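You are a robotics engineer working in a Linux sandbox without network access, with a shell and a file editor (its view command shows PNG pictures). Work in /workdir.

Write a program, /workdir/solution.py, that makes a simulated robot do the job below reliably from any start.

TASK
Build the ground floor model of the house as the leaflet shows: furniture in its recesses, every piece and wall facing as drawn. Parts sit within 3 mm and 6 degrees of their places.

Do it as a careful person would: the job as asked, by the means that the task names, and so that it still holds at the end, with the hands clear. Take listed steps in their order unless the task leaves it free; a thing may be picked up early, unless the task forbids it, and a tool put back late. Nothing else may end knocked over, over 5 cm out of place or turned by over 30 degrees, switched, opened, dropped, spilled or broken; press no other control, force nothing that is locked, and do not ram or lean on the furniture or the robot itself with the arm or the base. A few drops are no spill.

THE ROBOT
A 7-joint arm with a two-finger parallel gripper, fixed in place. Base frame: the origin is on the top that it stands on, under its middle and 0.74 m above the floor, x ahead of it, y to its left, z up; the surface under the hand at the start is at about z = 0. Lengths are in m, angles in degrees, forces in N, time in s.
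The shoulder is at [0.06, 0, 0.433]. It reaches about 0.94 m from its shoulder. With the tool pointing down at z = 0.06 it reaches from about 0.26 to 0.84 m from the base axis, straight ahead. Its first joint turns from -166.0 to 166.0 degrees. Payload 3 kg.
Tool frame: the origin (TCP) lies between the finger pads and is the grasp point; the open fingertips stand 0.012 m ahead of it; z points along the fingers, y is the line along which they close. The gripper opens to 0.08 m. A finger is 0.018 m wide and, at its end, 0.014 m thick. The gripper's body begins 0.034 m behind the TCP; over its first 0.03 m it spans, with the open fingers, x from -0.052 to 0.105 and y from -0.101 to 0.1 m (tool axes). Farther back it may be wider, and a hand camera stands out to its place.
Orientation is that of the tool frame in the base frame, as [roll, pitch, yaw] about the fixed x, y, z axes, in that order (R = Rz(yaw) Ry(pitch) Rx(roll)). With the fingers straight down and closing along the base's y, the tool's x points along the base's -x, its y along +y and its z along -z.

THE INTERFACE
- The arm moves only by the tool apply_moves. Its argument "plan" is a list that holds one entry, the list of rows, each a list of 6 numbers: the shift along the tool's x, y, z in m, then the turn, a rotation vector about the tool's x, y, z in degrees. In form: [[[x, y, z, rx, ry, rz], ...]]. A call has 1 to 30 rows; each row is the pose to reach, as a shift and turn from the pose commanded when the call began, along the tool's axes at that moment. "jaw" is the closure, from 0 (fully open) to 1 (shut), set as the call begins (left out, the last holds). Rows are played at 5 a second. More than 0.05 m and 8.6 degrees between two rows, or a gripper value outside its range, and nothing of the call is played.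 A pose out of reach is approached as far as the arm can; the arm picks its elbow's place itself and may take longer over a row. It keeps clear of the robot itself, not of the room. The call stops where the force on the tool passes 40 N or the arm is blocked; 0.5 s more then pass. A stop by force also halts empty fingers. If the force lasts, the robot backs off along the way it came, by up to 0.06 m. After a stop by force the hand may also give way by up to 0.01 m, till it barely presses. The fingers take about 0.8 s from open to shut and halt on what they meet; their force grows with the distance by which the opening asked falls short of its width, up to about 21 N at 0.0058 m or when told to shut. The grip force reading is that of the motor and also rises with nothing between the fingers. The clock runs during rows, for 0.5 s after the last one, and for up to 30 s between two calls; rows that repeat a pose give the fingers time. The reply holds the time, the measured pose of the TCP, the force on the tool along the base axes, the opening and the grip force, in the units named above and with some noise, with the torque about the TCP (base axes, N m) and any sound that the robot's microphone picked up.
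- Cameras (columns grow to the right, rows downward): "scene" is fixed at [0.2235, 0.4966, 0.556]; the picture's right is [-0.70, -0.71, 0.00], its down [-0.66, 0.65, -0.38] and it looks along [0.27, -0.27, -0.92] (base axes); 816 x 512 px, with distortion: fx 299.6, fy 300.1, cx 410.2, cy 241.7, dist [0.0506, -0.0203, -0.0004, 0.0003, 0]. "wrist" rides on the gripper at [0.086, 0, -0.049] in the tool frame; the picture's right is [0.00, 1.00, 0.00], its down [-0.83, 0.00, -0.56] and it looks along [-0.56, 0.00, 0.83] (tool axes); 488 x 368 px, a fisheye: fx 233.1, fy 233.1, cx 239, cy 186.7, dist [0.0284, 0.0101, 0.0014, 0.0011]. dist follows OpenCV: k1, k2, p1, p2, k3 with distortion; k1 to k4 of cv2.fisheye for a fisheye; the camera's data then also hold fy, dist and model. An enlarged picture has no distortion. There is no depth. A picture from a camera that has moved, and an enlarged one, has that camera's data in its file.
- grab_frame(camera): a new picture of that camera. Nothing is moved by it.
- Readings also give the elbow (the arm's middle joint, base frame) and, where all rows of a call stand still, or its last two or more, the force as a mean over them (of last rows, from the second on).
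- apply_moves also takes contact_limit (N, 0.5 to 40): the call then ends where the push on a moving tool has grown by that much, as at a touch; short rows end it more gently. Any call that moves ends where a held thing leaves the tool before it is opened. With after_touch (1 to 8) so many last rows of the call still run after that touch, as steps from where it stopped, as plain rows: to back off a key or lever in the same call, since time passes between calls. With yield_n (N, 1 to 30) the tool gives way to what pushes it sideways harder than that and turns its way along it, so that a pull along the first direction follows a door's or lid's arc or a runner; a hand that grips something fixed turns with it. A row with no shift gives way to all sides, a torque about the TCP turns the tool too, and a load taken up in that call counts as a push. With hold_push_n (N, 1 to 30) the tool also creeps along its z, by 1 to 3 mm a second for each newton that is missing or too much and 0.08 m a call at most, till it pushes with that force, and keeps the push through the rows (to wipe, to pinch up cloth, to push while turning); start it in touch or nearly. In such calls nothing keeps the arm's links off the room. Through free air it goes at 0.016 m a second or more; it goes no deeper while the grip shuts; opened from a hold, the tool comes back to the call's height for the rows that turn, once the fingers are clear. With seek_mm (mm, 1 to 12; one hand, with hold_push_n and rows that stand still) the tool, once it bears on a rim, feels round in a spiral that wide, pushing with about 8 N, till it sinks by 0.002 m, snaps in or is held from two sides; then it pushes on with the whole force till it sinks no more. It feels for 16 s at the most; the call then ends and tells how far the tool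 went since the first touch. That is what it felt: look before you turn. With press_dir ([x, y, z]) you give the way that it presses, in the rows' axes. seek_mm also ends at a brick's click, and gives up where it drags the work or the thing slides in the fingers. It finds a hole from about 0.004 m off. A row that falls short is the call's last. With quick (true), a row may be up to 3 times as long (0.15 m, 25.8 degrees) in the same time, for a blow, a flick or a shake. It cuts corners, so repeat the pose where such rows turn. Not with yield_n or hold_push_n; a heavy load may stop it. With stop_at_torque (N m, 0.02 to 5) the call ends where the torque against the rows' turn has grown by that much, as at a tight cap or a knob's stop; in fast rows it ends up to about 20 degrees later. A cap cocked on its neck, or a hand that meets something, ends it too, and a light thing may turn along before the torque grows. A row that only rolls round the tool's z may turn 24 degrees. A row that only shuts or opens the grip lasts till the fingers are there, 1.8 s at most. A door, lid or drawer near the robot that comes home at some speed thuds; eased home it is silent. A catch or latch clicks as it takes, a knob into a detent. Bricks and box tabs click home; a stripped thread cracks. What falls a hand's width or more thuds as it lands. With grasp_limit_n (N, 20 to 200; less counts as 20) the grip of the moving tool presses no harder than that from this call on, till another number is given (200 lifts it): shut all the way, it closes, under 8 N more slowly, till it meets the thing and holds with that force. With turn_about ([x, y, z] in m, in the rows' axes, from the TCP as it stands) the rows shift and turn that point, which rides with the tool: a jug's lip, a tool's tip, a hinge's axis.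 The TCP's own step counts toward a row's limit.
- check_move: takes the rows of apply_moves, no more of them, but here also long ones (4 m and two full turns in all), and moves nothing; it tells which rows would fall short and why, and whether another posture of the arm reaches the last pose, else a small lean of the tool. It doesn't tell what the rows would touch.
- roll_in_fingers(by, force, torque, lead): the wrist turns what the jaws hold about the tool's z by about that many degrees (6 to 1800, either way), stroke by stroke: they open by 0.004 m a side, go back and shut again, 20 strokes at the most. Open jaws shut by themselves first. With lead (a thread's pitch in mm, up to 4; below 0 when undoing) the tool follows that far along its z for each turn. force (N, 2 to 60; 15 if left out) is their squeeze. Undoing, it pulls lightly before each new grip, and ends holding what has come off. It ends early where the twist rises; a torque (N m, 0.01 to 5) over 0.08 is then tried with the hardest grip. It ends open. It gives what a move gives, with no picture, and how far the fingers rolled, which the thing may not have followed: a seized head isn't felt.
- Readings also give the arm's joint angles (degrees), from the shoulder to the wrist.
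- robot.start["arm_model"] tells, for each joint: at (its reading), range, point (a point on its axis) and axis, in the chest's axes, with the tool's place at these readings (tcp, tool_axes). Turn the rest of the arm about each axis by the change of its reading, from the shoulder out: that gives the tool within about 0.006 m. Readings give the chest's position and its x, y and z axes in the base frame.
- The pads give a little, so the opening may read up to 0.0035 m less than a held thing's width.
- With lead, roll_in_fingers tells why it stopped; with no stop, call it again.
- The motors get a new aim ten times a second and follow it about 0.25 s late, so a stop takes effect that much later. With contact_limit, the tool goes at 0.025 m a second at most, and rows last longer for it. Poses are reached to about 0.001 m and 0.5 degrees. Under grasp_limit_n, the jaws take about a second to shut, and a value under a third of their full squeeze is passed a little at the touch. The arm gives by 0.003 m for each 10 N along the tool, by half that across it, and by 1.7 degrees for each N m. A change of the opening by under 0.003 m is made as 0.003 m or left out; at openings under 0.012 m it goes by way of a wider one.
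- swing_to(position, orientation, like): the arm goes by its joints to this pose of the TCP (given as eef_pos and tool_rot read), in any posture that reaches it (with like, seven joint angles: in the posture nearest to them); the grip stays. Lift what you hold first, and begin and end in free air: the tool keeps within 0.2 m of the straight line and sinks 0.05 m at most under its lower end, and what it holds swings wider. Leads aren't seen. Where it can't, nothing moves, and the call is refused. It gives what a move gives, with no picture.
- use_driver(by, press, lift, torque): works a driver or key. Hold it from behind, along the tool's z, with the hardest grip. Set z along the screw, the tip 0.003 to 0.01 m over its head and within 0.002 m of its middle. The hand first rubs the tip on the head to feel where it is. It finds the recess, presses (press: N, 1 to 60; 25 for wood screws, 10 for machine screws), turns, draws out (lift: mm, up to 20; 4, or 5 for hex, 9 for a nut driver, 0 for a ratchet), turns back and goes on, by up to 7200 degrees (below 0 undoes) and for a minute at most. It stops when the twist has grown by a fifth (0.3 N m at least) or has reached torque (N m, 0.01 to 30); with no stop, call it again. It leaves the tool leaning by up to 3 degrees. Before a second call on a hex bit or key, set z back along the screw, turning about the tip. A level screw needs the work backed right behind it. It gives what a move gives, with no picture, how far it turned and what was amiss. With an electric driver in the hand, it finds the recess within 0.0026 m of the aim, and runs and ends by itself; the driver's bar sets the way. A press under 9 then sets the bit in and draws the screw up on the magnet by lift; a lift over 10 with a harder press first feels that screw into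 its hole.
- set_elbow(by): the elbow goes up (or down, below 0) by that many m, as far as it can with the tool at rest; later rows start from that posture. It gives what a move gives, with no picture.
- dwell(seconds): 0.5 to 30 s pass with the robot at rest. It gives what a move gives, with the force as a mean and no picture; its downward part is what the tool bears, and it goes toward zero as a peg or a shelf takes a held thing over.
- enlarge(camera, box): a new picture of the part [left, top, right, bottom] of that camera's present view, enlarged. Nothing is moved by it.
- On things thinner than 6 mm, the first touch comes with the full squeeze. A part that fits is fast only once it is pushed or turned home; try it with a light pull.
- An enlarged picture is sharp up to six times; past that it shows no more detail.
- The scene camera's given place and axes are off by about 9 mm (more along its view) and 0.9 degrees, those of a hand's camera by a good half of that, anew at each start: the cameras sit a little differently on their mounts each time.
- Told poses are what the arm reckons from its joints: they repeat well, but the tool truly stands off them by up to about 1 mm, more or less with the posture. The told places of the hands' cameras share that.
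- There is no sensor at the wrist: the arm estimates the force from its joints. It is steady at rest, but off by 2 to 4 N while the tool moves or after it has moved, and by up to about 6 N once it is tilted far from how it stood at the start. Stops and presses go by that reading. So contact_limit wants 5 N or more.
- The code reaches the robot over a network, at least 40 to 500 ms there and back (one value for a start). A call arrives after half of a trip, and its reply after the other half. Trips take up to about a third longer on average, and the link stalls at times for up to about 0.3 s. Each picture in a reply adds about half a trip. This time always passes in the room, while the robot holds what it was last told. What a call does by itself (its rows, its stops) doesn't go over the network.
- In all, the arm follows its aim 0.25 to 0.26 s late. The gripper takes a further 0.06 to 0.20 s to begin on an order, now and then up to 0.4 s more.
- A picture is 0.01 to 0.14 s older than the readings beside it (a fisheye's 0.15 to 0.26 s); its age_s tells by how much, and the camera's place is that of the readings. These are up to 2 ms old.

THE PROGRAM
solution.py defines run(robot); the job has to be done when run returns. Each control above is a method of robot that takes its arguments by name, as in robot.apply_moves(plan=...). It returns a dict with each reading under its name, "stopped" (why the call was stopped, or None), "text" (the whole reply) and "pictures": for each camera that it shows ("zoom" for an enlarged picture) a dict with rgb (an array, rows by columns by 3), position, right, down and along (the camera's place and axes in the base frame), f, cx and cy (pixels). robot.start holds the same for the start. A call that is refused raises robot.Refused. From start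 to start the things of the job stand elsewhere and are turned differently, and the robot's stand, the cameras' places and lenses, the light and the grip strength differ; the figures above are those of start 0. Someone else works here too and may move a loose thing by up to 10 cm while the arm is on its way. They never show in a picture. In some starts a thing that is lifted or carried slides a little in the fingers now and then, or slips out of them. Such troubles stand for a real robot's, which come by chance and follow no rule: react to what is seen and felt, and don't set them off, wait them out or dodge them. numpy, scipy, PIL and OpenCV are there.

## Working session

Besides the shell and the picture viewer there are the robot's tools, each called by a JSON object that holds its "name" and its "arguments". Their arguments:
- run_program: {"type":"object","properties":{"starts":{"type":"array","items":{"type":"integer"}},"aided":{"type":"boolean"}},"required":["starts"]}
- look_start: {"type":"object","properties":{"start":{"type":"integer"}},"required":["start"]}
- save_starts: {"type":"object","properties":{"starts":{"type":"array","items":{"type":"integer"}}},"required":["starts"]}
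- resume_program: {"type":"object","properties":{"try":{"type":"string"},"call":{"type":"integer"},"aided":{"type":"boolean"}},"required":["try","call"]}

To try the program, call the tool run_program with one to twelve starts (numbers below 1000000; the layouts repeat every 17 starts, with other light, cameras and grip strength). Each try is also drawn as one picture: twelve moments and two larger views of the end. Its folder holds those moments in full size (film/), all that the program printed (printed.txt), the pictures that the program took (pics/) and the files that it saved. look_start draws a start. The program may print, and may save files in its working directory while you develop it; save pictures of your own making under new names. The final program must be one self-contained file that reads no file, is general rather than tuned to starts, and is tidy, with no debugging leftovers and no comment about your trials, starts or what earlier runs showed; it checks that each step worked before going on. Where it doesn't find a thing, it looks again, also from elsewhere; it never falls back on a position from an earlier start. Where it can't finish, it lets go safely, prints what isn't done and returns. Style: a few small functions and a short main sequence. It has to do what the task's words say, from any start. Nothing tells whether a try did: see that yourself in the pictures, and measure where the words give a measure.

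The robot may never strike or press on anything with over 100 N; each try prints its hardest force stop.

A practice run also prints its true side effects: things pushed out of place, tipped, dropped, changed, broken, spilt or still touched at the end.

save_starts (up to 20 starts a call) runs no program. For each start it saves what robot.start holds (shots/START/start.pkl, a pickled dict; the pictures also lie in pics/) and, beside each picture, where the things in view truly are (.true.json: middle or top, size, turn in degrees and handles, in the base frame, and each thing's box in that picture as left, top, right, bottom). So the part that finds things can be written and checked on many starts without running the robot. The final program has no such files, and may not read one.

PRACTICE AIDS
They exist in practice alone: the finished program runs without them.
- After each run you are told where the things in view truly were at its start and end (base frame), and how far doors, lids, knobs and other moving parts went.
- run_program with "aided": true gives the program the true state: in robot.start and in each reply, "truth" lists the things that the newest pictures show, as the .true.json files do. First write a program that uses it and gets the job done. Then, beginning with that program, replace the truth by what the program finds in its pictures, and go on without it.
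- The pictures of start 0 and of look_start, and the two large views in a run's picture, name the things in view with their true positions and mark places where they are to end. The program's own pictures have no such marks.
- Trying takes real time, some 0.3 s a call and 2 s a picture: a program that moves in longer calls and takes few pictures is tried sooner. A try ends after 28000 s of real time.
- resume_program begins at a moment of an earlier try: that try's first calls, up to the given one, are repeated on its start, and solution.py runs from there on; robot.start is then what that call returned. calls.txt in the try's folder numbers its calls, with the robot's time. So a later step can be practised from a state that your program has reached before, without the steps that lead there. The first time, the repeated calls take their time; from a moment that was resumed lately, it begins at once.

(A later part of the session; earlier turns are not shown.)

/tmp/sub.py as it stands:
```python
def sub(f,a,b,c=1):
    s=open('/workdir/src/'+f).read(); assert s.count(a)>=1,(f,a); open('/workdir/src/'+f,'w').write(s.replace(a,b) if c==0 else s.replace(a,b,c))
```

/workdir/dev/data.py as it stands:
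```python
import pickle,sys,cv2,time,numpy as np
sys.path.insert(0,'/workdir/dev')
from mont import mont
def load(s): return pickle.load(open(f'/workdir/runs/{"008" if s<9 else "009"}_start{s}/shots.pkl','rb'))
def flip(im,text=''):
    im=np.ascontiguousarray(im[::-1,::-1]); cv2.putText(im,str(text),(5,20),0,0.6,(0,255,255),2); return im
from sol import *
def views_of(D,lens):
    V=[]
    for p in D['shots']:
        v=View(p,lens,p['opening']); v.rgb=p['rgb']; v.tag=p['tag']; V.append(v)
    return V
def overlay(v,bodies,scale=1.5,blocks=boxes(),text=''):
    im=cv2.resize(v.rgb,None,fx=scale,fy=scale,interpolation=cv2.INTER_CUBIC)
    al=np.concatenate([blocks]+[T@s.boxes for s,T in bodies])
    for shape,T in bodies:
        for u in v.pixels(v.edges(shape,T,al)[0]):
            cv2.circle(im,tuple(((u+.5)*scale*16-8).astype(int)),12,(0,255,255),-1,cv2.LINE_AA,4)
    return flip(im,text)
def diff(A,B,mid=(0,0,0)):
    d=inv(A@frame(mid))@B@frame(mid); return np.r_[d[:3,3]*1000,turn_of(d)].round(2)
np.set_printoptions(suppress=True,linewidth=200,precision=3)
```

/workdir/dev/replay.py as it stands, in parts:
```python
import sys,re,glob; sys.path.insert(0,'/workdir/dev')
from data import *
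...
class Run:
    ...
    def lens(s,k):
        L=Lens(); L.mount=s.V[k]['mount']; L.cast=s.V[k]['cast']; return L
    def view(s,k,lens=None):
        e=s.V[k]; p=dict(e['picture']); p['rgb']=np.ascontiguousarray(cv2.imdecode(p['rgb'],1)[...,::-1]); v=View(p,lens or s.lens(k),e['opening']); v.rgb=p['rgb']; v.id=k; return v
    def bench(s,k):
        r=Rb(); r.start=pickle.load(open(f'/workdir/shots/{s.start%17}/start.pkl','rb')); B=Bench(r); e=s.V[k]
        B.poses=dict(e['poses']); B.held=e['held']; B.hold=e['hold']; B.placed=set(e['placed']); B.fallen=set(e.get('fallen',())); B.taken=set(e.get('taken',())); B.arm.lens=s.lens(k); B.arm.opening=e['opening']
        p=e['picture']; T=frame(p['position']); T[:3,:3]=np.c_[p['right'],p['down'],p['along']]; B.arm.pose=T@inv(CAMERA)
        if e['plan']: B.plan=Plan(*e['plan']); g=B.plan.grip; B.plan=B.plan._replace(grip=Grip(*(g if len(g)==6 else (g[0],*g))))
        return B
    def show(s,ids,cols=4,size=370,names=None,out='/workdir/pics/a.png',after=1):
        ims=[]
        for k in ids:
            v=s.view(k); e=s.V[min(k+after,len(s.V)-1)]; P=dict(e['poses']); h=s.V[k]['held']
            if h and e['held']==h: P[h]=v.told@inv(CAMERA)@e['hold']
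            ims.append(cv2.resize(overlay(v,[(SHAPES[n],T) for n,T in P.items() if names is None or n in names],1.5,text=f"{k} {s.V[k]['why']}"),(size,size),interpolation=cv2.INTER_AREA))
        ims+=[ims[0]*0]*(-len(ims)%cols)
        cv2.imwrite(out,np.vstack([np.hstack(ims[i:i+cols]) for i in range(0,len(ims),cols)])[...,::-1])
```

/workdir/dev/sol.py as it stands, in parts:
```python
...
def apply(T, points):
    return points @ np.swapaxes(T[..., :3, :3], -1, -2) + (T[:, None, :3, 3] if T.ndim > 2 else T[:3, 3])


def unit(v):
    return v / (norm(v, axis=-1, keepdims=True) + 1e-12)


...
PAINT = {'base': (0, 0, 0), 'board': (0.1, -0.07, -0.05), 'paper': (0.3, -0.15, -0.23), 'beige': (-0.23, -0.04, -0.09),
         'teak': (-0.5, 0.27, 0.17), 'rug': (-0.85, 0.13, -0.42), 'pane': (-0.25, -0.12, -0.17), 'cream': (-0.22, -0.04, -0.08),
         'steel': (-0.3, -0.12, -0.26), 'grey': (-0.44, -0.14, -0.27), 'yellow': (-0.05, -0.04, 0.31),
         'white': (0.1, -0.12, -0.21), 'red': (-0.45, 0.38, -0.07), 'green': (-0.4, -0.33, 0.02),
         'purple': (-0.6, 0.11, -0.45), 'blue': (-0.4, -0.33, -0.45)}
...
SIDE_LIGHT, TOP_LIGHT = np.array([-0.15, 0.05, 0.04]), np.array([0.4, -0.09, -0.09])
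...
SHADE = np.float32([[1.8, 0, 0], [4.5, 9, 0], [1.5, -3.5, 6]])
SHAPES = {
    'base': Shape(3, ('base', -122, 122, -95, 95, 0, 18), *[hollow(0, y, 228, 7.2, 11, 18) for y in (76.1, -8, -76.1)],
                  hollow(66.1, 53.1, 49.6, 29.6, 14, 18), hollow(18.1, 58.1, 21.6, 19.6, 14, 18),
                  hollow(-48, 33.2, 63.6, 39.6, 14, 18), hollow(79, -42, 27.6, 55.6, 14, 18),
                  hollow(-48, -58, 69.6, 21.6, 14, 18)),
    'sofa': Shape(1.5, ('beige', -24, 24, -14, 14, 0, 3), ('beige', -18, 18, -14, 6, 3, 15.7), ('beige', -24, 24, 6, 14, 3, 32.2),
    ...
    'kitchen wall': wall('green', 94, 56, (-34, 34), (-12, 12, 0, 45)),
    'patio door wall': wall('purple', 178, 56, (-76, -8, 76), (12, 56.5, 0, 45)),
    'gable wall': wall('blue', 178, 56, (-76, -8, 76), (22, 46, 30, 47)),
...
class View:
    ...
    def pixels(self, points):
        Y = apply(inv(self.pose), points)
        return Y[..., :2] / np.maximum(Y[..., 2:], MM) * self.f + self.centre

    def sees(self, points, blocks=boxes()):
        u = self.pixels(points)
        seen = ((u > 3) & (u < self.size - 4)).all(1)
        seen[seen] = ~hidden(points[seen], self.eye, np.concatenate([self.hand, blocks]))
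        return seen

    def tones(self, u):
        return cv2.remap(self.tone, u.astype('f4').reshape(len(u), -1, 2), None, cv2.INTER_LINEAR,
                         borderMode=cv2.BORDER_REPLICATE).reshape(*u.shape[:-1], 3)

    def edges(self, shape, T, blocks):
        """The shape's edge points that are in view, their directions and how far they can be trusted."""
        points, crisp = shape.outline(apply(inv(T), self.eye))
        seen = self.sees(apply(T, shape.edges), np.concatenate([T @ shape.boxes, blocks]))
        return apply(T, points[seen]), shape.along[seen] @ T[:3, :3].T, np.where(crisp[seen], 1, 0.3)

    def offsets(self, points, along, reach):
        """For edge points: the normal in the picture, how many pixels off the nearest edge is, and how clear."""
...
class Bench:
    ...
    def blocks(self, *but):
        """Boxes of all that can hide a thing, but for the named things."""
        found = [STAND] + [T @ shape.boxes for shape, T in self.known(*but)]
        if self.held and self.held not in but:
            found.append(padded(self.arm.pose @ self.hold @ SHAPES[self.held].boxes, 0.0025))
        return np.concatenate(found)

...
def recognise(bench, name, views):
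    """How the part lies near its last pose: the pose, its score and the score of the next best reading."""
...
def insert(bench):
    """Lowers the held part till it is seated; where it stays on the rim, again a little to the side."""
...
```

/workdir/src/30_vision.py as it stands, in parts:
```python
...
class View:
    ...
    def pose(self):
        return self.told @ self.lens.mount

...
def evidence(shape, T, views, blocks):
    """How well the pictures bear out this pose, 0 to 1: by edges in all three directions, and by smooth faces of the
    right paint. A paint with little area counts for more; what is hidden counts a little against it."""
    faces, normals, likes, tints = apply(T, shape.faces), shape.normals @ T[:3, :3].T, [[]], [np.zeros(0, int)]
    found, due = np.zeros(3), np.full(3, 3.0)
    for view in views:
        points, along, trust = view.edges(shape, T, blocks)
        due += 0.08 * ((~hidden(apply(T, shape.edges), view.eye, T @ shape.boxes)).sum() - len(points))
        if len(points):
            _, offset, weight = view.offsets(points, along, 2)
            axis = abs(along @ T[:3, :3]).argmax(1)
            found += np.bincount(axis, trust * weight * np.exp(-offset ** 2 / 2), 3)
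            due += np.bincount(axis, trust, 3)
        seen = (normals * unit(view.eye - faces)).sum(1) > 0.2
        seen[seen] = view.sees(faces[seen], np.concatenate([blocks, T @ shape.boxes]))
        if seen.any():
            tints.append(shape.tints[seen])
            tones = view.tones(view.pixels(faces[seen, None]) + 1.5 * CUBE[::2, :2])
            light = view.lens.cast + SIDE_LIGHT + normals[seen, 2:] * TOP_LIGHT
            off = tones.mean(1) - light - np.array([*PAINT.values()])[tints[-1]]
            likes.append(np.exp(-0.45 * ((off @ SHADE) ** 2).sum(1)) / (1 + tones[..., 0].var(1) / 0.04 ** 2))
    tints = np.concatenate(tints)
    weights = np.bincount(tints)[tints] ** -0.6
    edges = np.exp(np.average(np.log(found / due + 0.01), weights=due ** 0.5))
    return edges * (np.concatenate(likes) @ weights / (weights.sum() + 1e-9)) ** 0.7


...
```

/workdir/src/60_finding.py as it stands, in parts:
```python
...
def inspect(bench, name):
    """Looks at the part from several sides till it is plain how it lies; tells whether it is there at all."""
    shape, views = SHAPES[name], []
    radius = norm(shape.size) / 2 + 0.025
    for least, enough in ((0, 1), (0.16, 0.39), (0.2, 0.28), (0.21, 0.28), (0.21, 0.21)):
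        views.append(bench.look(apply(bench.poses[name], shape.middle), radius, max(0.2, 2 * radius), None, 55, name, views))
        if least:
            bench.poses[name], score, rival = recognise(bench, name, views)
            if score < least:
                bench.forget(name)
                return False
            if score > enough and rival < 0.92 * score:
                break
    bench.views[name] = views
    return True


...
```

```bash
cd /workdir && cat > /tmp/r5.py <<'E'
import sys; sys.path.insert(0,'/workdir/dev')
from replay import *
R=Run('024_start1_') if glob.glob('runs/024_start1_*') else Run('024_start1')
print(R.dir); n='patio door wall'; ims=[]
for ids in ([102,103],[158,159]):
    B=R.bench(ids[-1]); vs=[R.view(i) for i in ids]; P,s,r=recognise(B,n,vs); print(s,r,P.round(3))
    shape=SHAPES[n]
    for v in vs:
        ims.append(cv2.resize(overlay(v,[(shape,P)],1.5,text=str(v.id)),(480,480),interpolation=cv2.INTER_AREA))
        faces,normals=apply(P,shape.faces),shape.normals@P[:3,:3].T
        seen=(normals*unit(v.eye-faces)).sum(1)>.2; seen[seen]=v.sees(faces[seen],np.concatenate([B.blocks(n),P@shape.boxes]))
        t=v.tones(v.pixels(faces[seen,None]))[:,0]-v.lens.cast-SIDE_LIGHT-normals[seen,2:]*TOP_LIGHT-PAINT['purple']
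        p,a,tr=v.edges(shape,P,B.blocks(n)); _,o,w=v.offsets(p,a,2)
        print(v.id,np.median(t,0).round(2),((np.median(t,0)@SHADE)**2).sum().round(2),'edges',(w*np.exp(-o**2/2)).mean().round(2))
cv2.imwrite('pics/a.png',np.vstack([np.hstack(ims[:2]),np.hstack(ims[2:])])[...,::-1])
E
python3 /tmp/r5.py
```

```text
/workdir/runs/024_start1
0.23496645423506884 0.149545743773595 [[-0.612 -0.391  0.687  0.618]
 [ 0.571  0.383  0.727 -0.017]
 [-0.547  0.837 -0.011  0.052]
 [ 0.     0.     0.     1.   ]]
102 [-0.06  0.07 -0.1 ] 1.28 edges 0.66
103 [-0.18  0.08 -0.12] 1.83 edges 0.71
0.26837894982698574 0.18177630401132178 [[ 0.718  0.696 -0.004  0.395]
 [-0.696  0.718 -0.003  0.32 ]
 [ 0.001  0.005  1.     0.   ]
 [ 0.     0.     0.     1.   ]]
158 [0.11 0.12 0.04] 1.62 edges 0.83
159 [0.18 0.15 0.07] 2.55 edges 0.75
```

View /workdir/pics/a.png

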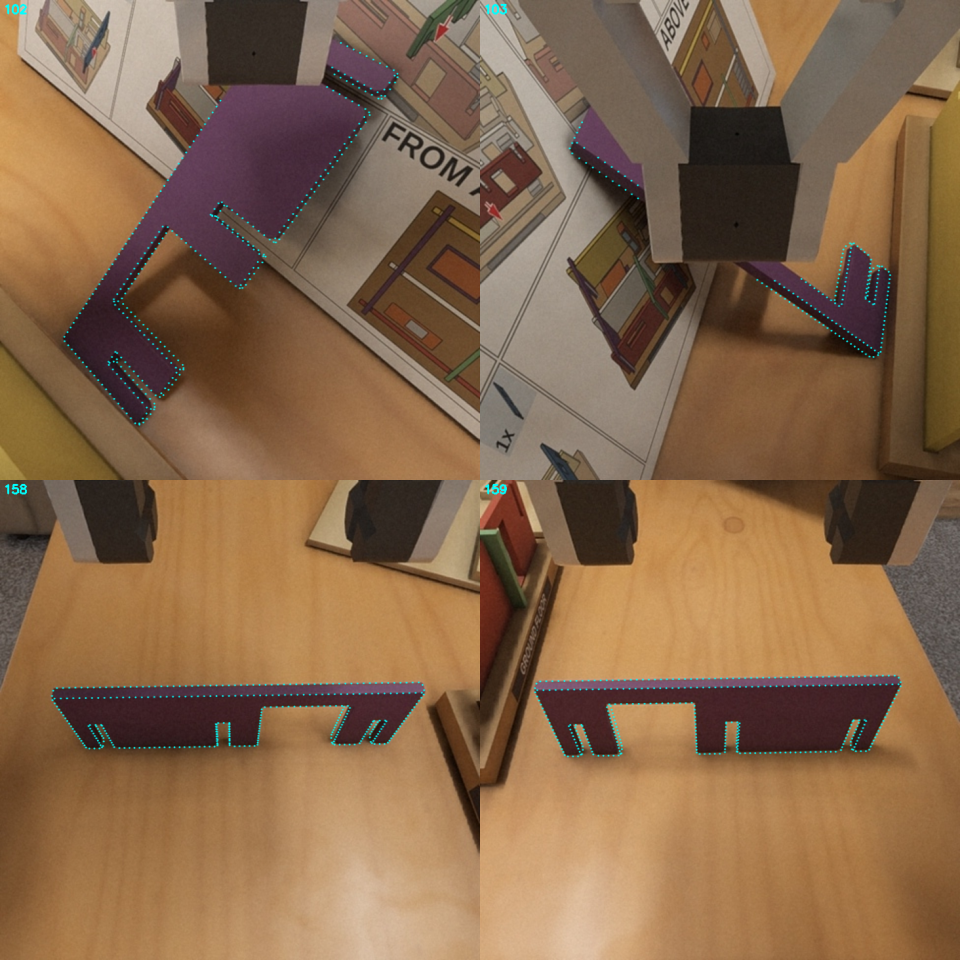

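```bash
cd /workdir && cat > /tmp/r6.py <<'E'
import sys; sys.path.insert(0,'/workdir/dev')
from replay import *
D=pickle.load(open('/tmp/rec0.pkl','rb'))+pickle.load(open('/tmp/rec1.pkl','rb'))
false=np.array([r[3]<.145 or (r[0]=='024_start8' and r[2][0]==17) for r in D]); odd=np.array([r[0]=='024_start15' and r[2][0]==140 for r in D])
P=np.array([*PAINT.values()])
def score(r,k,g,p=.7):
    a=r[6]; t=a[:,5].astype(int); off=a[:,:3]-(np.array([-.15,.05,.04])+np.outer(a[:,4],[.4,-.09,-.09])); d=((off@SHADE)**2).sum(1)*np.exp(g*P[t,0])
    like=np.exp(-k*d)/(1+a[:,3]/.04**2); w=np.bincount(t)[t]**-.6
    return r[5]*(like@w/(w.sum()+1e-9))**p
for args in ((.45,0),(.5,1),(.6,1),(.5,1.5),(.25,0)):
    s=np.array([score(r,*args) for r in D]); print(args)
    for kind in (True,False):
        m=np.array([('wall' in r[1])==kind for r in D]); ok=m&~false&~odd; f=np.flatnonzero(m&false); f=f[np.argsort(-s[f])][:6]
        print('  wall' if kind else '  furn','true',np.percentile(s[ok],[0,1,5,25,50]).round(2),'false top',[(D[i][1][:5],D[i][0][9:],D[i][2][0],round(s[i],2).item()) for i in f])
E
python3 /tmp/r6.py
```

```text
(0.45, 0)
  wall true [0.27 0.27 0.29 0.36 0.41] false top [('patio', '1', 144, 0.32), ('patio', '1', 102, 0.24), ('patio', '1', 211, 0.18), ('loung', '15', 149, 0.15), ('loung', '15', 145, 0.11), ('patio', '1', 104, 0.09)]
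  furn true [0.26 0.28 0.32 0.37 0.42] false top [('sofa', '8', 17, 0.16), ('sofa', '8', 17, 0.16), ('cabin', '19', 52, 0.15), ('sofa', '45', 31, 0.13), ('sofa', '45', 33, 0.12), ('sofa', '45', 29, 0.12)]
(0.5, 1)
  wall true [0.28 0.3  0.33 0.38 0.43] false top [('patio', '1', 144, 0.39), ('patio', '1', 102, 0.28), ('patio', '1', 211, 0.22), ('loung', '15', 149, 0.15), ('patio', '1', 104, 0.11), ('loung', '15', 145, 0.11)]
  furn true [0.28 0.3  0.33 0.39 0.43] false top [('cabin', '19', 52, 0.19), ('sofa', '8', 17, 0.16), ('sofa', '8', 17, 0.16), ('sofa', '45', 31, 0.14), ('sofa', '45', 33, 0.13), ('sofa', '45', 29, 0.12)]
(0.6, 1)
  wall true [0.27 0.29 0.32 0.36 0.42] false top [('patio', '1', 144, 0.36), ('patio', '1', 102, 0.27), ('patio', '1', 211, 0.21), ('loung', '15', 149, 0.14), ('patio', '1', 104, 0.1), ('loung', '15', 145, 0.1)]
  furn true [0.27 0.29 0.32 0.38 0.43] false top [('cabin', '19', 52, 0.17), ('sofa', '8', 17, 0.16), ('sofa', '8', 17, 0.16), ('sofa', '45', 31, 0.13), ('sofa', '45', 33, 0.12), ('sofa', '45', 29, 0.11)]
(0.5, 1.5)
  wall true [0.28 0.31 0.34 0.4  0.44] false top [('patio', '1', 144, 0.42), ('patio', '1', 102, 0.31), ('patio', '1', 211, 0.24), ('loung', '15', 149, 0.15), ('patio', '1', 104, 0.13), ('loung', '15', 145, 0.11)]
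  furn true [0.28 0.31 0.34 0.4  0.44] false top [('cabin', '19', 52, 0.2), ('sofa', '8', 17, 0.16), ('sofa', '8', 17, 0.16), ('sofa', '45', 31, 0.15), ('sofa', '45', 33, 0.13), ('sofa', '45', 29, 0.13)]
(0.25, 0)
  wall true [0.29 0.32 0.34 0.39 0.44] false top [('patio', '1', 144, 0.4), ('patio', '1', 102, 0.29), ('patio', '1', 211, 0.23), ('loung', '15', 149, 0.18), ('loung', '15', 145, 0.16), ('patio', '1', 104, 0.12)]
  furn true [0.3  0.31 0.34 0.41 0.45] false top [('cabin', '19', 52, 0.2), ('sofa', '45', 31, 0.17), ('sofa', '8', 17, 0.17), ('sofa', '8', 17, 0.17), ('sofa', '45', 33, 0.15), ('sofa', '45', 29, 0.14)]
```

```bash
cd /workdir && python3 - <<'E'
import sys; sys.path.insert(0,'/tmp')
from sub import sub
sub('30_vision.py',"""            light = view.lens.cast + SIDE_LIGHT + normals[seen, 2:] * TOP_LIGHT
            off = tones.mean(1) - light - np.array([*PAINT.values()])[tints[-1]]
            likes.append(np.exp(-0.45 * ((off @ SHADE) ** 2).sum(1)) / (1 + tones[..., 0].var(1) / 0.04 ** 2))""",
"""            paints = np.array([*PAINT.values()])[tints[-1]]
            off = (tones.mean(1) - view.lens.cast - SIDE_LIGHT - normals[seen, 2:] * TOP_LIGHT - paints) @ SHADE
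            likes.append(np.exp(-0.55 * np.exp(paints[:, 0]) * (off ** 2).sum(1)) / (1 + tones[..., 0].var(1) / 0.04 ** 2))""")
sub('30_vision.py',"""    right paint. A paint with little area counts for more; what is hidden counts a little against it.\"\"\"""",
"""    right paint. A paint with little area counts for more, a dark one takes on more of the colours round it, and what is
    hidden counts a little against the pose.\"\"\"""")
sub('60_finding.py',"((0, 1), (0.16, 0.39), (0.2, 0.28), (0.21, 0.28), (0.21, 0.21))","((0, 1), (0.17, 0.4), (0.21, 0.29), (0.22, 0.29), (0.22, 0.22))")
E
./build log drop
```

```text
(no output)
```

{"name": "run_program", "arguments": {"starts": [3,6,9,12,14,16], "aided": true}}

```text
start 3: the program ran to its end; ended at 1806 s after 542 calls; force stops 0; side effects: none; picture: runs/025_start3/film.png
truly, at the start (base frame, m): model base middle [0.524, 0.083, 0.009], turned 49.0 degrees; front door wall middle [0.749, 0.317, 0.04], turned -126.0 degrees; spine wall middle [0.789, 0.287, 0.04], turned -126.0 degrees; lounge wall middle [0.83, 0.258, 0.04], turned -126.0 degrees; kitchen wall middle [0.31, -0.12, 0.036], turned -135.0 degrees; patio door wall middle [0.346, -0.156, 0.036], turned -135.0 degrees; gable wall middle [0.381, -0.191, 0.036], turned -135.0 degrees; model table middle [0.719, 0.412, 0.023], turned -126.0 degrees; model kitchen middle [0.608, 0.278, 0.025], turned 133.0 degrees; model cabinet middle [0.288, 0.084, 0.029], turned -148.0 degrees; model sofa middle [0.208, 0.107, 0.017], turned -174.0 degrees; model staircase middle [0.269, -0.033, 0.034], turned -50.0 degrees; parts board middle [0.745, 0.32, 0.009], turned -126.0 degrees; leaflet middle [0.741, -0.062, 0.133], turned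 -132.0 degrees
truly, at the end (base frame, m): model base middle [0.524, 0.083, 0.009], turned 49.0 degrees; front door wall middle [0.581, 0.034, 0.043], turned 49.0 degrees; spine wall middle [0.53, 0.078, 0.043], turned 49.0 degrees; lounge wall middle [0.467, 0.133, 0.043], turned 49.0 degrees; kitchen wall middle [0.569, 0.071, 0.046], turned 139.0 degrees; patio door wall middle [0.458, 0.008, 0.046], turned 139.0 degrees; gable wall middle [0.59, 0.159, 0.046], turned 139.0 degrees; model table middle [0.468, 0.07, 0.029], turned -131.0 degrees; model kitchen middle [0.536, 0.009, 0.031], turned -131.0 degrees; model cabinet middle [0.492, 0.135, 0.043], turned 48.0 degrees; model sofa middle [0.527, 0.168, 0.031], turned 49.0 degrees; model staircase middle [0.607, 0.115, 0.04], turned 48.0 degrees; parts board middle [0.307, -0.116, 0.009], turned -135.0 degrees; leaflet middle [0.741, -0.062, 0.133], turned -132.0 degrees
lounge wall: the arm was stopped on its way
lounge wall: it has slipped out of the fingers
patio door wall: the arm was stopped on its way
patio door wall: it has slipped out of the fingers
The ground floor is built.

start 6: the program ran to its end; ended at 2040 s after 680 calls; force stops 0; side effects: none; picture: runs/025_start6/film.png
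truly, at the start (base frame, m): model base middle [0.497, 0.292, 0.009], turned 78.0 degrees; front door wall middle [0.12, 0.305, 0.04], turned 1.0 degrees; spine wall middle [0.119, 0.355, 0.04], turned 1.0 degrees; lounge wall middle [0.119, 0.405, 0.04], turned 1.0 degrees; kitchen wall middle [0.767, 0.297, 0.036], turned 1.0 degrees; patio door wall middle [0.766, 0.347, 0.036], turned 1.0 degrees; gable wall middle [0.766, 0.397, 0.036], turned 1.0 degrees; model table middle [0.278, 0.259, 0.015], turned 91.0 degrees; model kitchen middle [0.302, 0.08, 0.017], turned -33.0 degrees; model cabinet middle [0.722, 0.094, 0.029], turned -39.0 degrees; model sofa middle [0.767, 0.252, 0.025], turned -93.0 degrees; model staircase middle [0.884, 0.197, 0.034], turned 104.0 degrees; parts board middle [0.12, 0.3, 0.009], turned 1.0 degrees; leaflet middle [0.462, 0.576, 0.133], turned 2.0 degrees
truly, at the end (base frame, m): model base middle [0.497, 0.292, 0.009], turned 78.0 degrees; front door wall middle [0.572, 0.276, 0.043], turned 78.0 degrees; spine wall middle [0.505, 0.29, 0.043], turned 78.0 degrees; lounge wall middle [0.423, 0.308, 0.043], turned 78.0 degrees; kitchen wall middle [0.542, 0.303, 0.046], turned 168.0 degrees; patio door wall middle [0.477, 0.194, 0.046], turned 168.0 degrees; gable wall middle [0.518, 0.39, 0.046], turned 168.0 degrees; model table middle [0.455, 0.252, 0.029], turned 78.0 degrees; model kitchen middle [0.544, 0.233, 0.031], turned -102.0 degrees; model cabinet middle [0.444, 0.321, 0.043], turned 78.0 degrees; model sofa middle [0.459, 0.367, 0.031], turned 78.0 degrees; model staircase middle [0.555, 0.361, 0.04], turned 78.0 degrees; parts board middle [0.767, 0.292, 0.009], turned 1.0 degrees; leaflet middle [0.462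, 0.576, 0.133], turned 2.0 degrees
front door wall: the arm was stopped on its way
front door wall: it has slipped out of the fingers
front door wall: the arm was stopped on its way
front door wall: it has slipped out of the fingers
front door wall: the arm was stopped on its way
front door wall: it has slipped out of the fingers
front door wall: the arm was stopped on its way
front door wall: it has slipped out of the fingers
kitchen wall: the hand is empty
kitchen wall: it has slipped out of the fingers
gable wall: the arm was stopped on its way
gable wall: it has slipped out of the fingers
The ground floor is built.

start 9: the program ran to its end; ended at 2050 s after 620 calls; force stops 0; side effects: none; picture: runs/025_start9/film.png
truly, at the start (base frame, m): model base middle [0.424, 0.24, 0.009], turned 3.0 degrees; front door wall middle [0.124, 0.318, 0.04], turned 3.0 degrees; spine wall middle [0.121, 0.368, 0.04], turned 3.0 degrees; lounge wall middle [0.118, 0.418, 0.04], turned 3.0 degrees; kitchen wall middle [0.705, 0.3, 0.036], turned 0.0 degrees; patio door wall middle [0.705, 0.35, 0.036], turned 0.0 degrees; gable wall middle [0.705, 0.4, 0.036], turned 0.0 degrees; model table middle [0.222, 0.255, 0.023], turned 27.0 degrees; model kitchen middle [0.249, 0.09, 0.017], turned -28.0 degrees; model cabinet middle [0.707, 0.141, 0.029], turned -164.0 degrees; model sofa middle [0.588, 0.086, 0.017], turned 133.0 degrees; model staircase middle [0.818, 0.247, 0.034], turned 69.0 degrees; parts board middle [0.124, 0.313, 0.009], turned 3.0 degrees; leaflet middle [0.466, 0.575, 0.133], turned 2.0 degrees; parts board middle [0.705, 0.295, 0.009], turned 0.0 degrees
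truly, at the end (base frame, m): model base middle [0.424, 0.24, 0.009], turned 3.0 degrees; front door wall middle [0.428, 0.164, 0.043], turned 3.0 degrees; spine wall middle [0.424, 0.232, 0.043], turned 3.0 degrees; lounge wall middle [0.42, 0.316, 0.043], turned 3.0 degrees; kitchen wall middle [0.446, 0.198, 0.046], turned 93.0 degrees; patio door wall middle [0.324, 0.234, 0.046], turned 93.0 degrees; gable wall middle [0.524, 0.244, 0.046], turned 93.0 degrees; model table middle [0.374, 0.271, 0.029], turned -177.0 degrees; model kitchen middle [0.38, 0.18, 0.031], turned -177.0 degrees; model cabinet middle [0.439, 0.299, 0.043], turned 3.0 degrees; model sofa middle [0.488, 0.296, 0.031], turned 3.0 degrees; model staircase middle [0.505, 0.202, 0.04], turned 3.0 degrees; parts board middle [0.705, 0.294, 0.009], turned 0.0 degrees; parts board middle [0.124, 0.313, 0.009], turned 3.0 degrees
lounge wall: the arm was stopped on its way
lounge wall: it has slipped out of the fingers
gable wall: the arm was stopped on its way
gable wall: it has slipped out of the fingers
gable wall: the arm was stopped on its way
gable wall: it has slipped out of the fingers
gable wall: it has moved
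The ground floor is built.

start 12: the program ran to its end; ended at 1488 s after 538 calls; force stops 0; side effects: none; picture: runs/025_start12/film.png
truly, at the start (base frame, m): model base middle [0.459, 0.305, 0.009], turned -2.0 degrees; front door wall middle [0.128, 0.299, 0.04], turned 11.0 degrees; spine wall middle [0.119, 0.348, 0.04], turned 11.0 degrees; lounge wall middle [0.11, 0.397, 0.04], turned 11.0 degrees; kitchen wall middle [0.732, 0.304, 0.036], turned 1.0 degrees; patio door wall middle [0.731, 0.354, 0.036], turned 1.0 degrees; gable wall middle [0.731, 0.404, 0.036], turned 1.0 degrees; model table middle [0.258, 0.168, 0.02], turned 60.0 degrees; model kitchen middle [0.202, 0.231, 0.025], turned 11.0 degrees; model cabinet middle [0.696, 0.138, 0.009], turned 97.0 degrees; model sofa middle [0.631, 0.097, 0.017], turned 63.0 degrees; model staircase middle [0.85, 0.139, 0.026], turned 57.0 degrees; leaflet middle [0.483, 0.566, 0.133], turned 1.0 degrees; parts board middle [0.732, 0.299, 0.009], turned 1.0 degrees
truly, at the end (base frame, m): model base middle [0.459, 0.305, 0.009], turned -2.0 degrees; front door wall middle [0.456, 0.229, 0.043], turned -2.0 degrees; spine wall middle [0.459, 0.297, 0.043], turned -2.0 degrees; lounge wall middle [0.461, 0.381, 0.043], turned -2.0 degrees; kitchen wall middle [0.478, 0.262, 0.046], turned 88.0 degrees; patio door wall middle [0.359, 0.309, 0.046], turned 88.0 degrees; gable wall middle [0.559, 0.301, 0.046], turned 88.0 degrees; model table middle [0.411, 0.34, 0.029], turned -2.0 degrees; model kitchen middle [0.409, 0.248, 0.031], turned 178.0 degrees; model cabinet middle [0.479, 0.362, 0.043], turned -2.0 degrees; model sofa middle [0.527, 0.355, 0.031],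 turned -2.0 degrees; model staircase middle [0.536, 0.26, 0.04], turned -2.0 degrees; parts board middle [0.732, 0.299, 0.009], turned 1.0 degrees; leaflet middle [0.483, 0.566, 0.133], turned 1.0 degrees
spine wall: the arm was stopped on its way
spine wall: it has slipped out of the fingers
patio door wall: the arm was stopped on its way
patio door wall: it has slipped out of the fingers
The ground floor is built.

start 14: the program ran to its end; ended at 2026 s after 660 calls; force stops 0; side effects: none; picture: runs/025_start14/film.png
truly, at the start (base frame, m): model base middle [0.495, 0.258, 0.009], turned 0.0 degrees; front door wall middle [0.193, 0.298, 0.04], turned -13.0 degrees; spine wall middle [0.204, 0.347, 0.04], turned -13.0 degrees; lounge wall middle [0.215, 0.396, 0.04], turned -13.0 degrees; kitchen wall middle [0.758, 0.298, 0.036], turned -1.0 degrees; patio door wall middle [0.759, 0.348, 0.036], turned -1.0 degrees; gable wall middle [0.759, 0.398, 0.036], turned -1.0 degrees; model table middle [0.117, 0.233, 0.023], turned -13.0 degrees; model kitchen middle [0.234, 0.136, 0.022], turned 79.0 degrees; model cabinet middle [0.699, 0.126, 0.029], turned 4.0 degrees; model sofa middle [0.792, 0.217, 0.025], turned -146.0 degrees; model staircase middle [0.881, 0.181, 0.034], turned 50.0 degrees
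truly, at the end (base frame, m): model base middle [0.495, 0.258, 0.009], turned 0.0 degrees; front door wall middle [0.495, 0.182, 0.043], turned 0.0 degrees; spine wall middle [0.495, 0.25, 0.043], turned 0.0 degrees; lounge wall middle [0.495, 0.334, 0.043], turned 0.0 degrees; kitchen wall middle [0.515, 0.216, 0.046], turned 90.0 degrees; patio door wall middle [0.395, 0.259, 0.046], turned 90.0 degrees; gable wall middle [0.595, 0.259, 0.046], turned 90.0 degrees; model table middle [0.447, 0.291, 0.029], turned 0.0 degrees; model kitchen middle [0.448, 0.2, 0.031], turned 180.0 degrees; model cabinet middle [0.513, 0.316, 0.043], turned 0.0 degrees; model sofa middle [0.561, 0.311, 0.031], turned 0.0 degrees; model staircase middle [0.575, 0.216, 0.04], turned 0.0 degrees; parts board middle [0.192, 0.293, 0.009], turned -13.0 degrees; parts board middle [0.758, 0.293, 0.009], turned -1.0 degrees; leaflet middle [0.491, 0.564, 0.133], turned -3.0 degrees
sofa: the arm was stopped on its way
sofa: it has slipped out of the fingers
staircase: the hand is empty
staircase: it has slipped out of the fingers
lounge wall: the hand is empty
lounge wall: it has slipped out of the fingers
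front door wall: the arm was stopped on its way
front door wall: it has slipped out of the fingers
patio door wall: the arm was stopped on its way
patio door wall: it has slipped out of the fingers
The ground floor is built.

start 16: the program ran to its end; ended at 2147 s after 731 calls; force stops 0; side effects: none; picture: runs/025_start16/film.png
truly, at the start (base frame, m): model base middle [0.479, 0.293, 0.009], turned 89.0 degrees; front door wall middle [0.204, 0.301, 0.04], turned -12.0 degrees; spine wall middle [0.215, 0.35, 0.04], turned -12.0 degrees; lounge wall middle [0.225, 0.399, 0.04], turned -12.0 degrees; kitchen wall middle [0.784, 0.317, 0.036], turned 4.0 degrees; patio door wall middle [0.781, 0.367, 0.036], turned 4.0 degrees; gable wall middle [0.777, 0.417, 0.036], turned 4.0 degrees; model table middle [0.128, 0.236, 0.023], turned -12.0 degrees; model kitchen middle [0.285, 0.232, 0.025], turned -70.0 degrees; model cabinet middle [0.766, 0.142, 0.009], turned -76.0 degrees; model sofa middle [0.817, 0.193, 0.025], turned -177.0 degrees; model staircase middle [0.644, 0.108, 0.026], turned 49.0 degrees; parts board middle [0.203, 0.296, 0.009], turned -12.0 degrees; leaflet middle [0.517, 0.566, 0.133], turned 1.0 degrees
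truly, at the end (base frame, m): model base middle [0.479, 0.293, 0.009], turned 89.0 degrees; front door wall middle [0.556, 0.292, 0.043], turned 89.0 degrees; spine wall middle [0.487, 0.293, 0.043], turned 89.0 degrees; lounge wall middle [0.403, 0.295, 0.043], turned 89.0 degrees; kitchen wall middle [0.522, 0.312, 0.046], turned 179.0 degrees; patio door wall middle [0.477, 0.193, 0.046], turned 179.0 degrees; gable wall middle [0.482, 0.393, 0.046], turned 179.0 degrees; model table middle [0.445, 0.246, 0.029], turned -91.0 degrees; model kitchen middle [0.536, 0.244, 0.031], turned -91.0 degrees; model cabinet middle [0.421, 0.312, 0.043], turned 89.0 degrees; model sofa middle [0.428, 0.361, 0.031], turned 89.0 degrees; model staircase middle [0.523, 0.371, 0.04], turned 89.0 degrees; leaflet middle [0.517, 0.566, 0.133], turned 1.0 degrees; parts board middle [0.784, 0.312, 0.009], turned 4.0 degrees; parts board middle [0.203, 0.296, 0.009], turned -12.0 degrees
sofa: it is not seated
spine wall: it met something on the way down
front door wall: the arm was stopped on its way
front door wall: it has slipped out of the fingers
gable wall: the arm was stopped on its way
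gable wall: it has slipped out of the fingers
gable wall: it is not seated
The ground floor is built.
```

```bash
cd /workdir; dev/lg 025_start6 190 | awk '/INJECT front/{f=1} f' | head -75
```

```text
  INJECT front door wall 37 52 [ 78. 337. 148.]
  !! put the arm was stopped on its way
  !! install the arm was stopped on its way
  recognise front door wall [66, 67] 0.37 0.27 [110.  320.1  39.7] yaw 1.1 tilt 0.3
  recognise front door wall [66, 67, 68] 0.36 0.27 [110.  320.   39.6] yaw 1.0 tilt 0.2
  find_again front door wall True [ 78. 337. 148.] cpu 6
>> front door wall call 324 real 947
  seated False
  plan front door wall final c7.7 tilt 0 0 w6.0 o13.0 a184 [-24.   0.  64.] in [ 0.  0. 50.] up [ 0.  0. 50.] 1s
    #332 apply_moves {'contact_limit': 8} F [-1.4, 0.6, 0.8] w22.9   
    #335 apply_moves {} F [-1.9, -0.1, -1.0] w0.0 [-45.7 455.2  96.1   0.3   0.5 -75.7] stopped in row 5: the held thing left the tool; the commanded pose is now the measured one 
  !! put the arm was stopped on its way
  !! install the arm was stopped on its way
  recognise front door wall [72, 73] 0.39 0.30 [109.2 322.2  40.1] yaw 1.1 tilt 0.3
  recognise front door wall [72, 73, 74] 0.39 0.31 [109.2 322.1  40.1] yaw 1.1 tilt 0.2
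  find_again front door wall True [ 92. 324. 171.] cpu 7
>> front door wall call 349 real 1008
  seated False
  plan front door wall final c7.3 tilt 0 0 w6.0 o13.0 a184 [-24.   0.  64.] in [-0.  0. 50.] up [ 0.  0. 50.] 1s
    #357 apply_moves {'contact_limit': 8} F [-3.1, 0.5, 0.3] w22.9   
    #360 apply_moves {} F [-2.6, 0.2, -1.2] w0.0 [ -4.1 415.3  95.3   0.   -0.  -65.8] heard: thud stopped in row 10: the held thing left the tool; the commanded pose is now the 
  !! put the arm was stopped on its way
  !! install the arm was stopped on its way
  recognise front door wall [78, 79] 0.48 0.35 [148.9 312.6  20.3] yaw 6.1 tilt 90.2
  find_again front door wall True [140. 352. 171.] cpu 4
>> front door wall call 374 real 1059
  seated False
  plan front door wall PARK c45.1 tilt 15 75 w53.0 o60.0 a32 [86. 13. 44.] in [  1. -13.  48.] up [ 0.  0. 50.] 5s
    #379 apply_moves {'contact_limit': 8} F [-1.1, 0.6, -0.4] w65.3   
    #382 apply_moves {} F [-1.0, 0.7, -0.8] w0.8 [  73.6 -460.   147.2   29.9  106.6  118.7] heard: thud stopped in row 9: the held thing left the tool; the commanded pose is now the  
  !! put the arm was stopped on its way
  !! install the arm was stopped on its way
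  recognise front door wall [83, 84] 0.52 0.38 [216.  351.1  20.3] yaw 4.7 tilt 90.0
  find_again front door wall True [302. 357. 170.] cpu 5
>> front door wall call 397 real 1104
  seated False
  plan front door wall PARK c25.2 tilt 23 68 w53.0 o60.0 a116 [86.  4. 40.] in [  2. -19.  46.] up [ 0.  0. 50.] 6s
    #402 apply_moves {'contact_limit': 8} F [-2.9, 0.0, 0.6] w65.4   
    #410 apply_moves {'contact_limit': 7} F [-1.5, -1.4, 0.4] w52.4 [-0.2  0.3 14.9 -0.2 -0.  -0.3]  
    #412 apply_moves {'contact_limit': 6} F [-4.5, 0.3, 0.6] w52.4 [-0.   0.7 -0.4  0.3 -0.   0.1] stopped in row 13: touch 
== front door wall None cpu 6
  seated True
  seated True
  seated True
  seated True
  seated True
  seated True
  seated True
  review: missing ['front door wall', 'kitchen wall', 'patio door wall', 'gable wall']
>> front door wall call 420 real 1161
  recognise front door wall [90, 91] 0.45 0.32 [522.4  42.4  31.5] yaw -147.4 tilt 0.0
  seated False
  plan front door wall final c9.4 tilt 8 8 w6.0 o13.0 a171 [-30.   0.  56.] in [ 6.  4. 50.] up [ 0.  0. 50.] 1s
    #433 apply_moves {'contact_limit': 8} F [-2.1, 1.8, -0.5] w23.4   
    #439 apply_moves {'contact_limit': 7} F [-2.3, 0.9, -1.1] w5.8 [ 0.1 -0.1 15.4 -0.  -1.6 -0.3]  
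    #441 apply_moves {'contact_limit': 7} F [-0.9, 1.2, -1.1] w5.8 [ 1.9  0.6 13.6  0.4 -1.2 -0.2]  
    #443 apply_moves {'contact_limit': 6} F [-2.6, 0.6, -1.6] w5.8 [ 2.  -0.3  5.6  0.4 -1.2 -0.2]  
    #445 apply_moves {'contact_limit': 6} F [-4.1, 2.6, -0.1] w5.8 [-0.5 -0.6 -0.3  0.4  0.1  0. ] stopped in row 10: touch 
  seated True
== front door wall None cpu 4
>> kitchen wall call 450 real 1233
  recognise kitchen wall [97, 98] 0.54 0.19 [765.7 297.2  35.6] yaw 0.6 tilt 0.1
  plan kitchen wall final c2.0 tilt 0 0 w6.0 o13.0 a216 [ 0.  0. 50.] in [ 0. -0. 50.] up [ 0.  0. 50.] 18s
    #465 apply_moves {'contact_limit': 8} F [-2.4, 0.2, 1.1] w22.8   
    #467 apply_moves {} F [-0.6, 0.7, -0.8] w0.0 [-220.9  -41.6   23.7    0.     0.  -167.2] stopped in row 6: the held thing left the tool; the commanded pose is now the measured one 
  !! take the hand is empty
  !! install the hand is empty
  recognise kitchen wall [102, 103] 0.53 0.31 [766.2 297.1  35.7] yaw 0.8 tilt 0.1
  find_again kitchen wall True [767. 297.  92.] cpu 4
>> kitchen wall call 482 real 1328
  seated False
  plan kitchen wall final c2.2 tilt 0 0 w6.0 o13.0 a216 [ 0.  0. 50.] in [ 0. -0. 50.] up [ 0.  0. 50.] 1s
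    #488 apply_moves {'contact_limit': 8} F [-0.3, 1.0, 0.5] w22.9   
    #494 apply_moves {'contact_limit': 7} F [-1.8, 0.0, -0.2] w5.6 [ 0.2 -0.1 33.2 -0.1 -0.4  0. ]  
    #496 apply_moves {'contact_limit': 7} F [-2.5, 2.0, 0.5] w5.6 [ 0.3  0.  31.4 -0.   0.2  0. ]  
```

```bash
cd /workdir && grep -v '^  large' runs/025_start16/log.txt | cut -c1-190 | awk '/>> sofa/{f=1} />> table/{f=0} f' | head -60
```

```text
>> sofa call 0 real 0
  mount [ 5.3 -3.1 -9.9 -0.2  0.2 -0.2] cast [4.63 0.23 0.32] base [478.9 293.    0.1   0.1   0.   88.6]
  recognise table [12, 13] 0.41 0.04 [128.6 235.3  23.7] yaw -12.2 tilt 0.7
  recognise staircase [14, 15] 0.44 0.28 [644.1 107.4  26.2] yaw 49.1 tilt 0.4
  recognise sofa [16, 17] 0.42 0.27 [816.8 193.2  24.8] yaw -176.4 tilt 1.8
  recognise kitchen [18, 19] 0.24 0.20 [138.8 327.1  26.8] yaw 166.4 tilt 92.4
  recognise kitchen [18, 19, 20] 0.18 0.15 [120.8 339.9  23.2] yaw -10.8 tilt 73.1
  recognise kitchen [21, 22] 0.46 0.34 [284.8 231.3  24.8] yaw 109.3 tilt 1.8
  recognise cabinet [23, 24] 0.48 0.29 [765.8 141.6   8.5] yaw -74.8 tilt 92.4
  plan sofa final c5.3 tilt 2 0 w8.0 o15.0 a216 [ 4. 10. 32.] in [ 0. -2. 50.] up [ 0.  0. 50.] 7s
    #95 apply_moves {'jaw': 0.6875} F [-0.5, -0.3, 1.1] w24.7   
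    fit approach sofa v [25] q 0.70 [-0.8  0.9  0.9  1.8  0.1 -0.2]
    fit approach sofa v [25, 16, 17] q 0.52 [ 0.1  0.5 -0.3  1.2 -0.3  0.2]
    #101 apply_moves {'contact_limit': 8} F [-0.9, -0.7, 0.9] w24.7   
    #102 apply_moves {'jaw': 1.0} F [-0.9, -1.0, 1.6] w7.5   
    fit sight sofa v [26] q 0.71 [-0.5  0.   0.4  0.2 -0.   0. ]
    fit sight base v [26] q 0.74 [-0.9 -0.  -0.   0.   0.  -0. ]
    #109 apply_moves {'contact_limit': 7} F [0.4, 0.5, 0.2] w7.5 [ 0.2  0.6  9.3  0.2 -0.2 -0.1]  
    fit sight sofa v [27] q 0.72 [-0.3  0.1  0.2  0.1  0.2 -0. ]
    fit sight base v [27] q 0.67 [ 0.2 -0.2  0.  -0.  -0.   0. ]
    #111 apply_moves {'contact_limit': 7} F [-0.7, -0.1, -0.1] w7.5 [ 0.4 -0.7  8.4 -0.3  0.2  0.3]  
    steer [-0.  -0.2 -0.  -0.3  0.2  0.3]
    #113 apply_moves {'contact_limit': 6} F [-1.4, -0.8, 0.5] w7.5 [ 0.2 -0.2  1.5 -0.3  0.2  0.4] stopped in row 5: touch 
    #114 apply_moves {'jaw': 0.8125} F [-1.5, -0.8, 0.6] w15.6   
    fit is_seated base v [28] q 0.67 [-0.3  0.   0.2  0.  -0.   0.1]
    fit best is_seated sofa v [28] q 0.68 [-1.6  0.1  2.9 -0.1 -0.2  0.3]
  seated False
  !! check it is not seated
  !! install it is not seated
>> sofa call 116 real 441
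  recognise sofa [29, 30] 0.47 0.32 [427.7 360.4  30.9] yaw 89.0 tilt 0.1
    fit is_seated base v [29, 30] q 0.65 [ 0.5 -0.  -0.3  0.   0.  -0.1]
    fit best is_seated sofa v [29, 30] q 0.67 [ 0.  0. -0.  0. -0. -0.]
  seated True
== sofa None cpu 3
```

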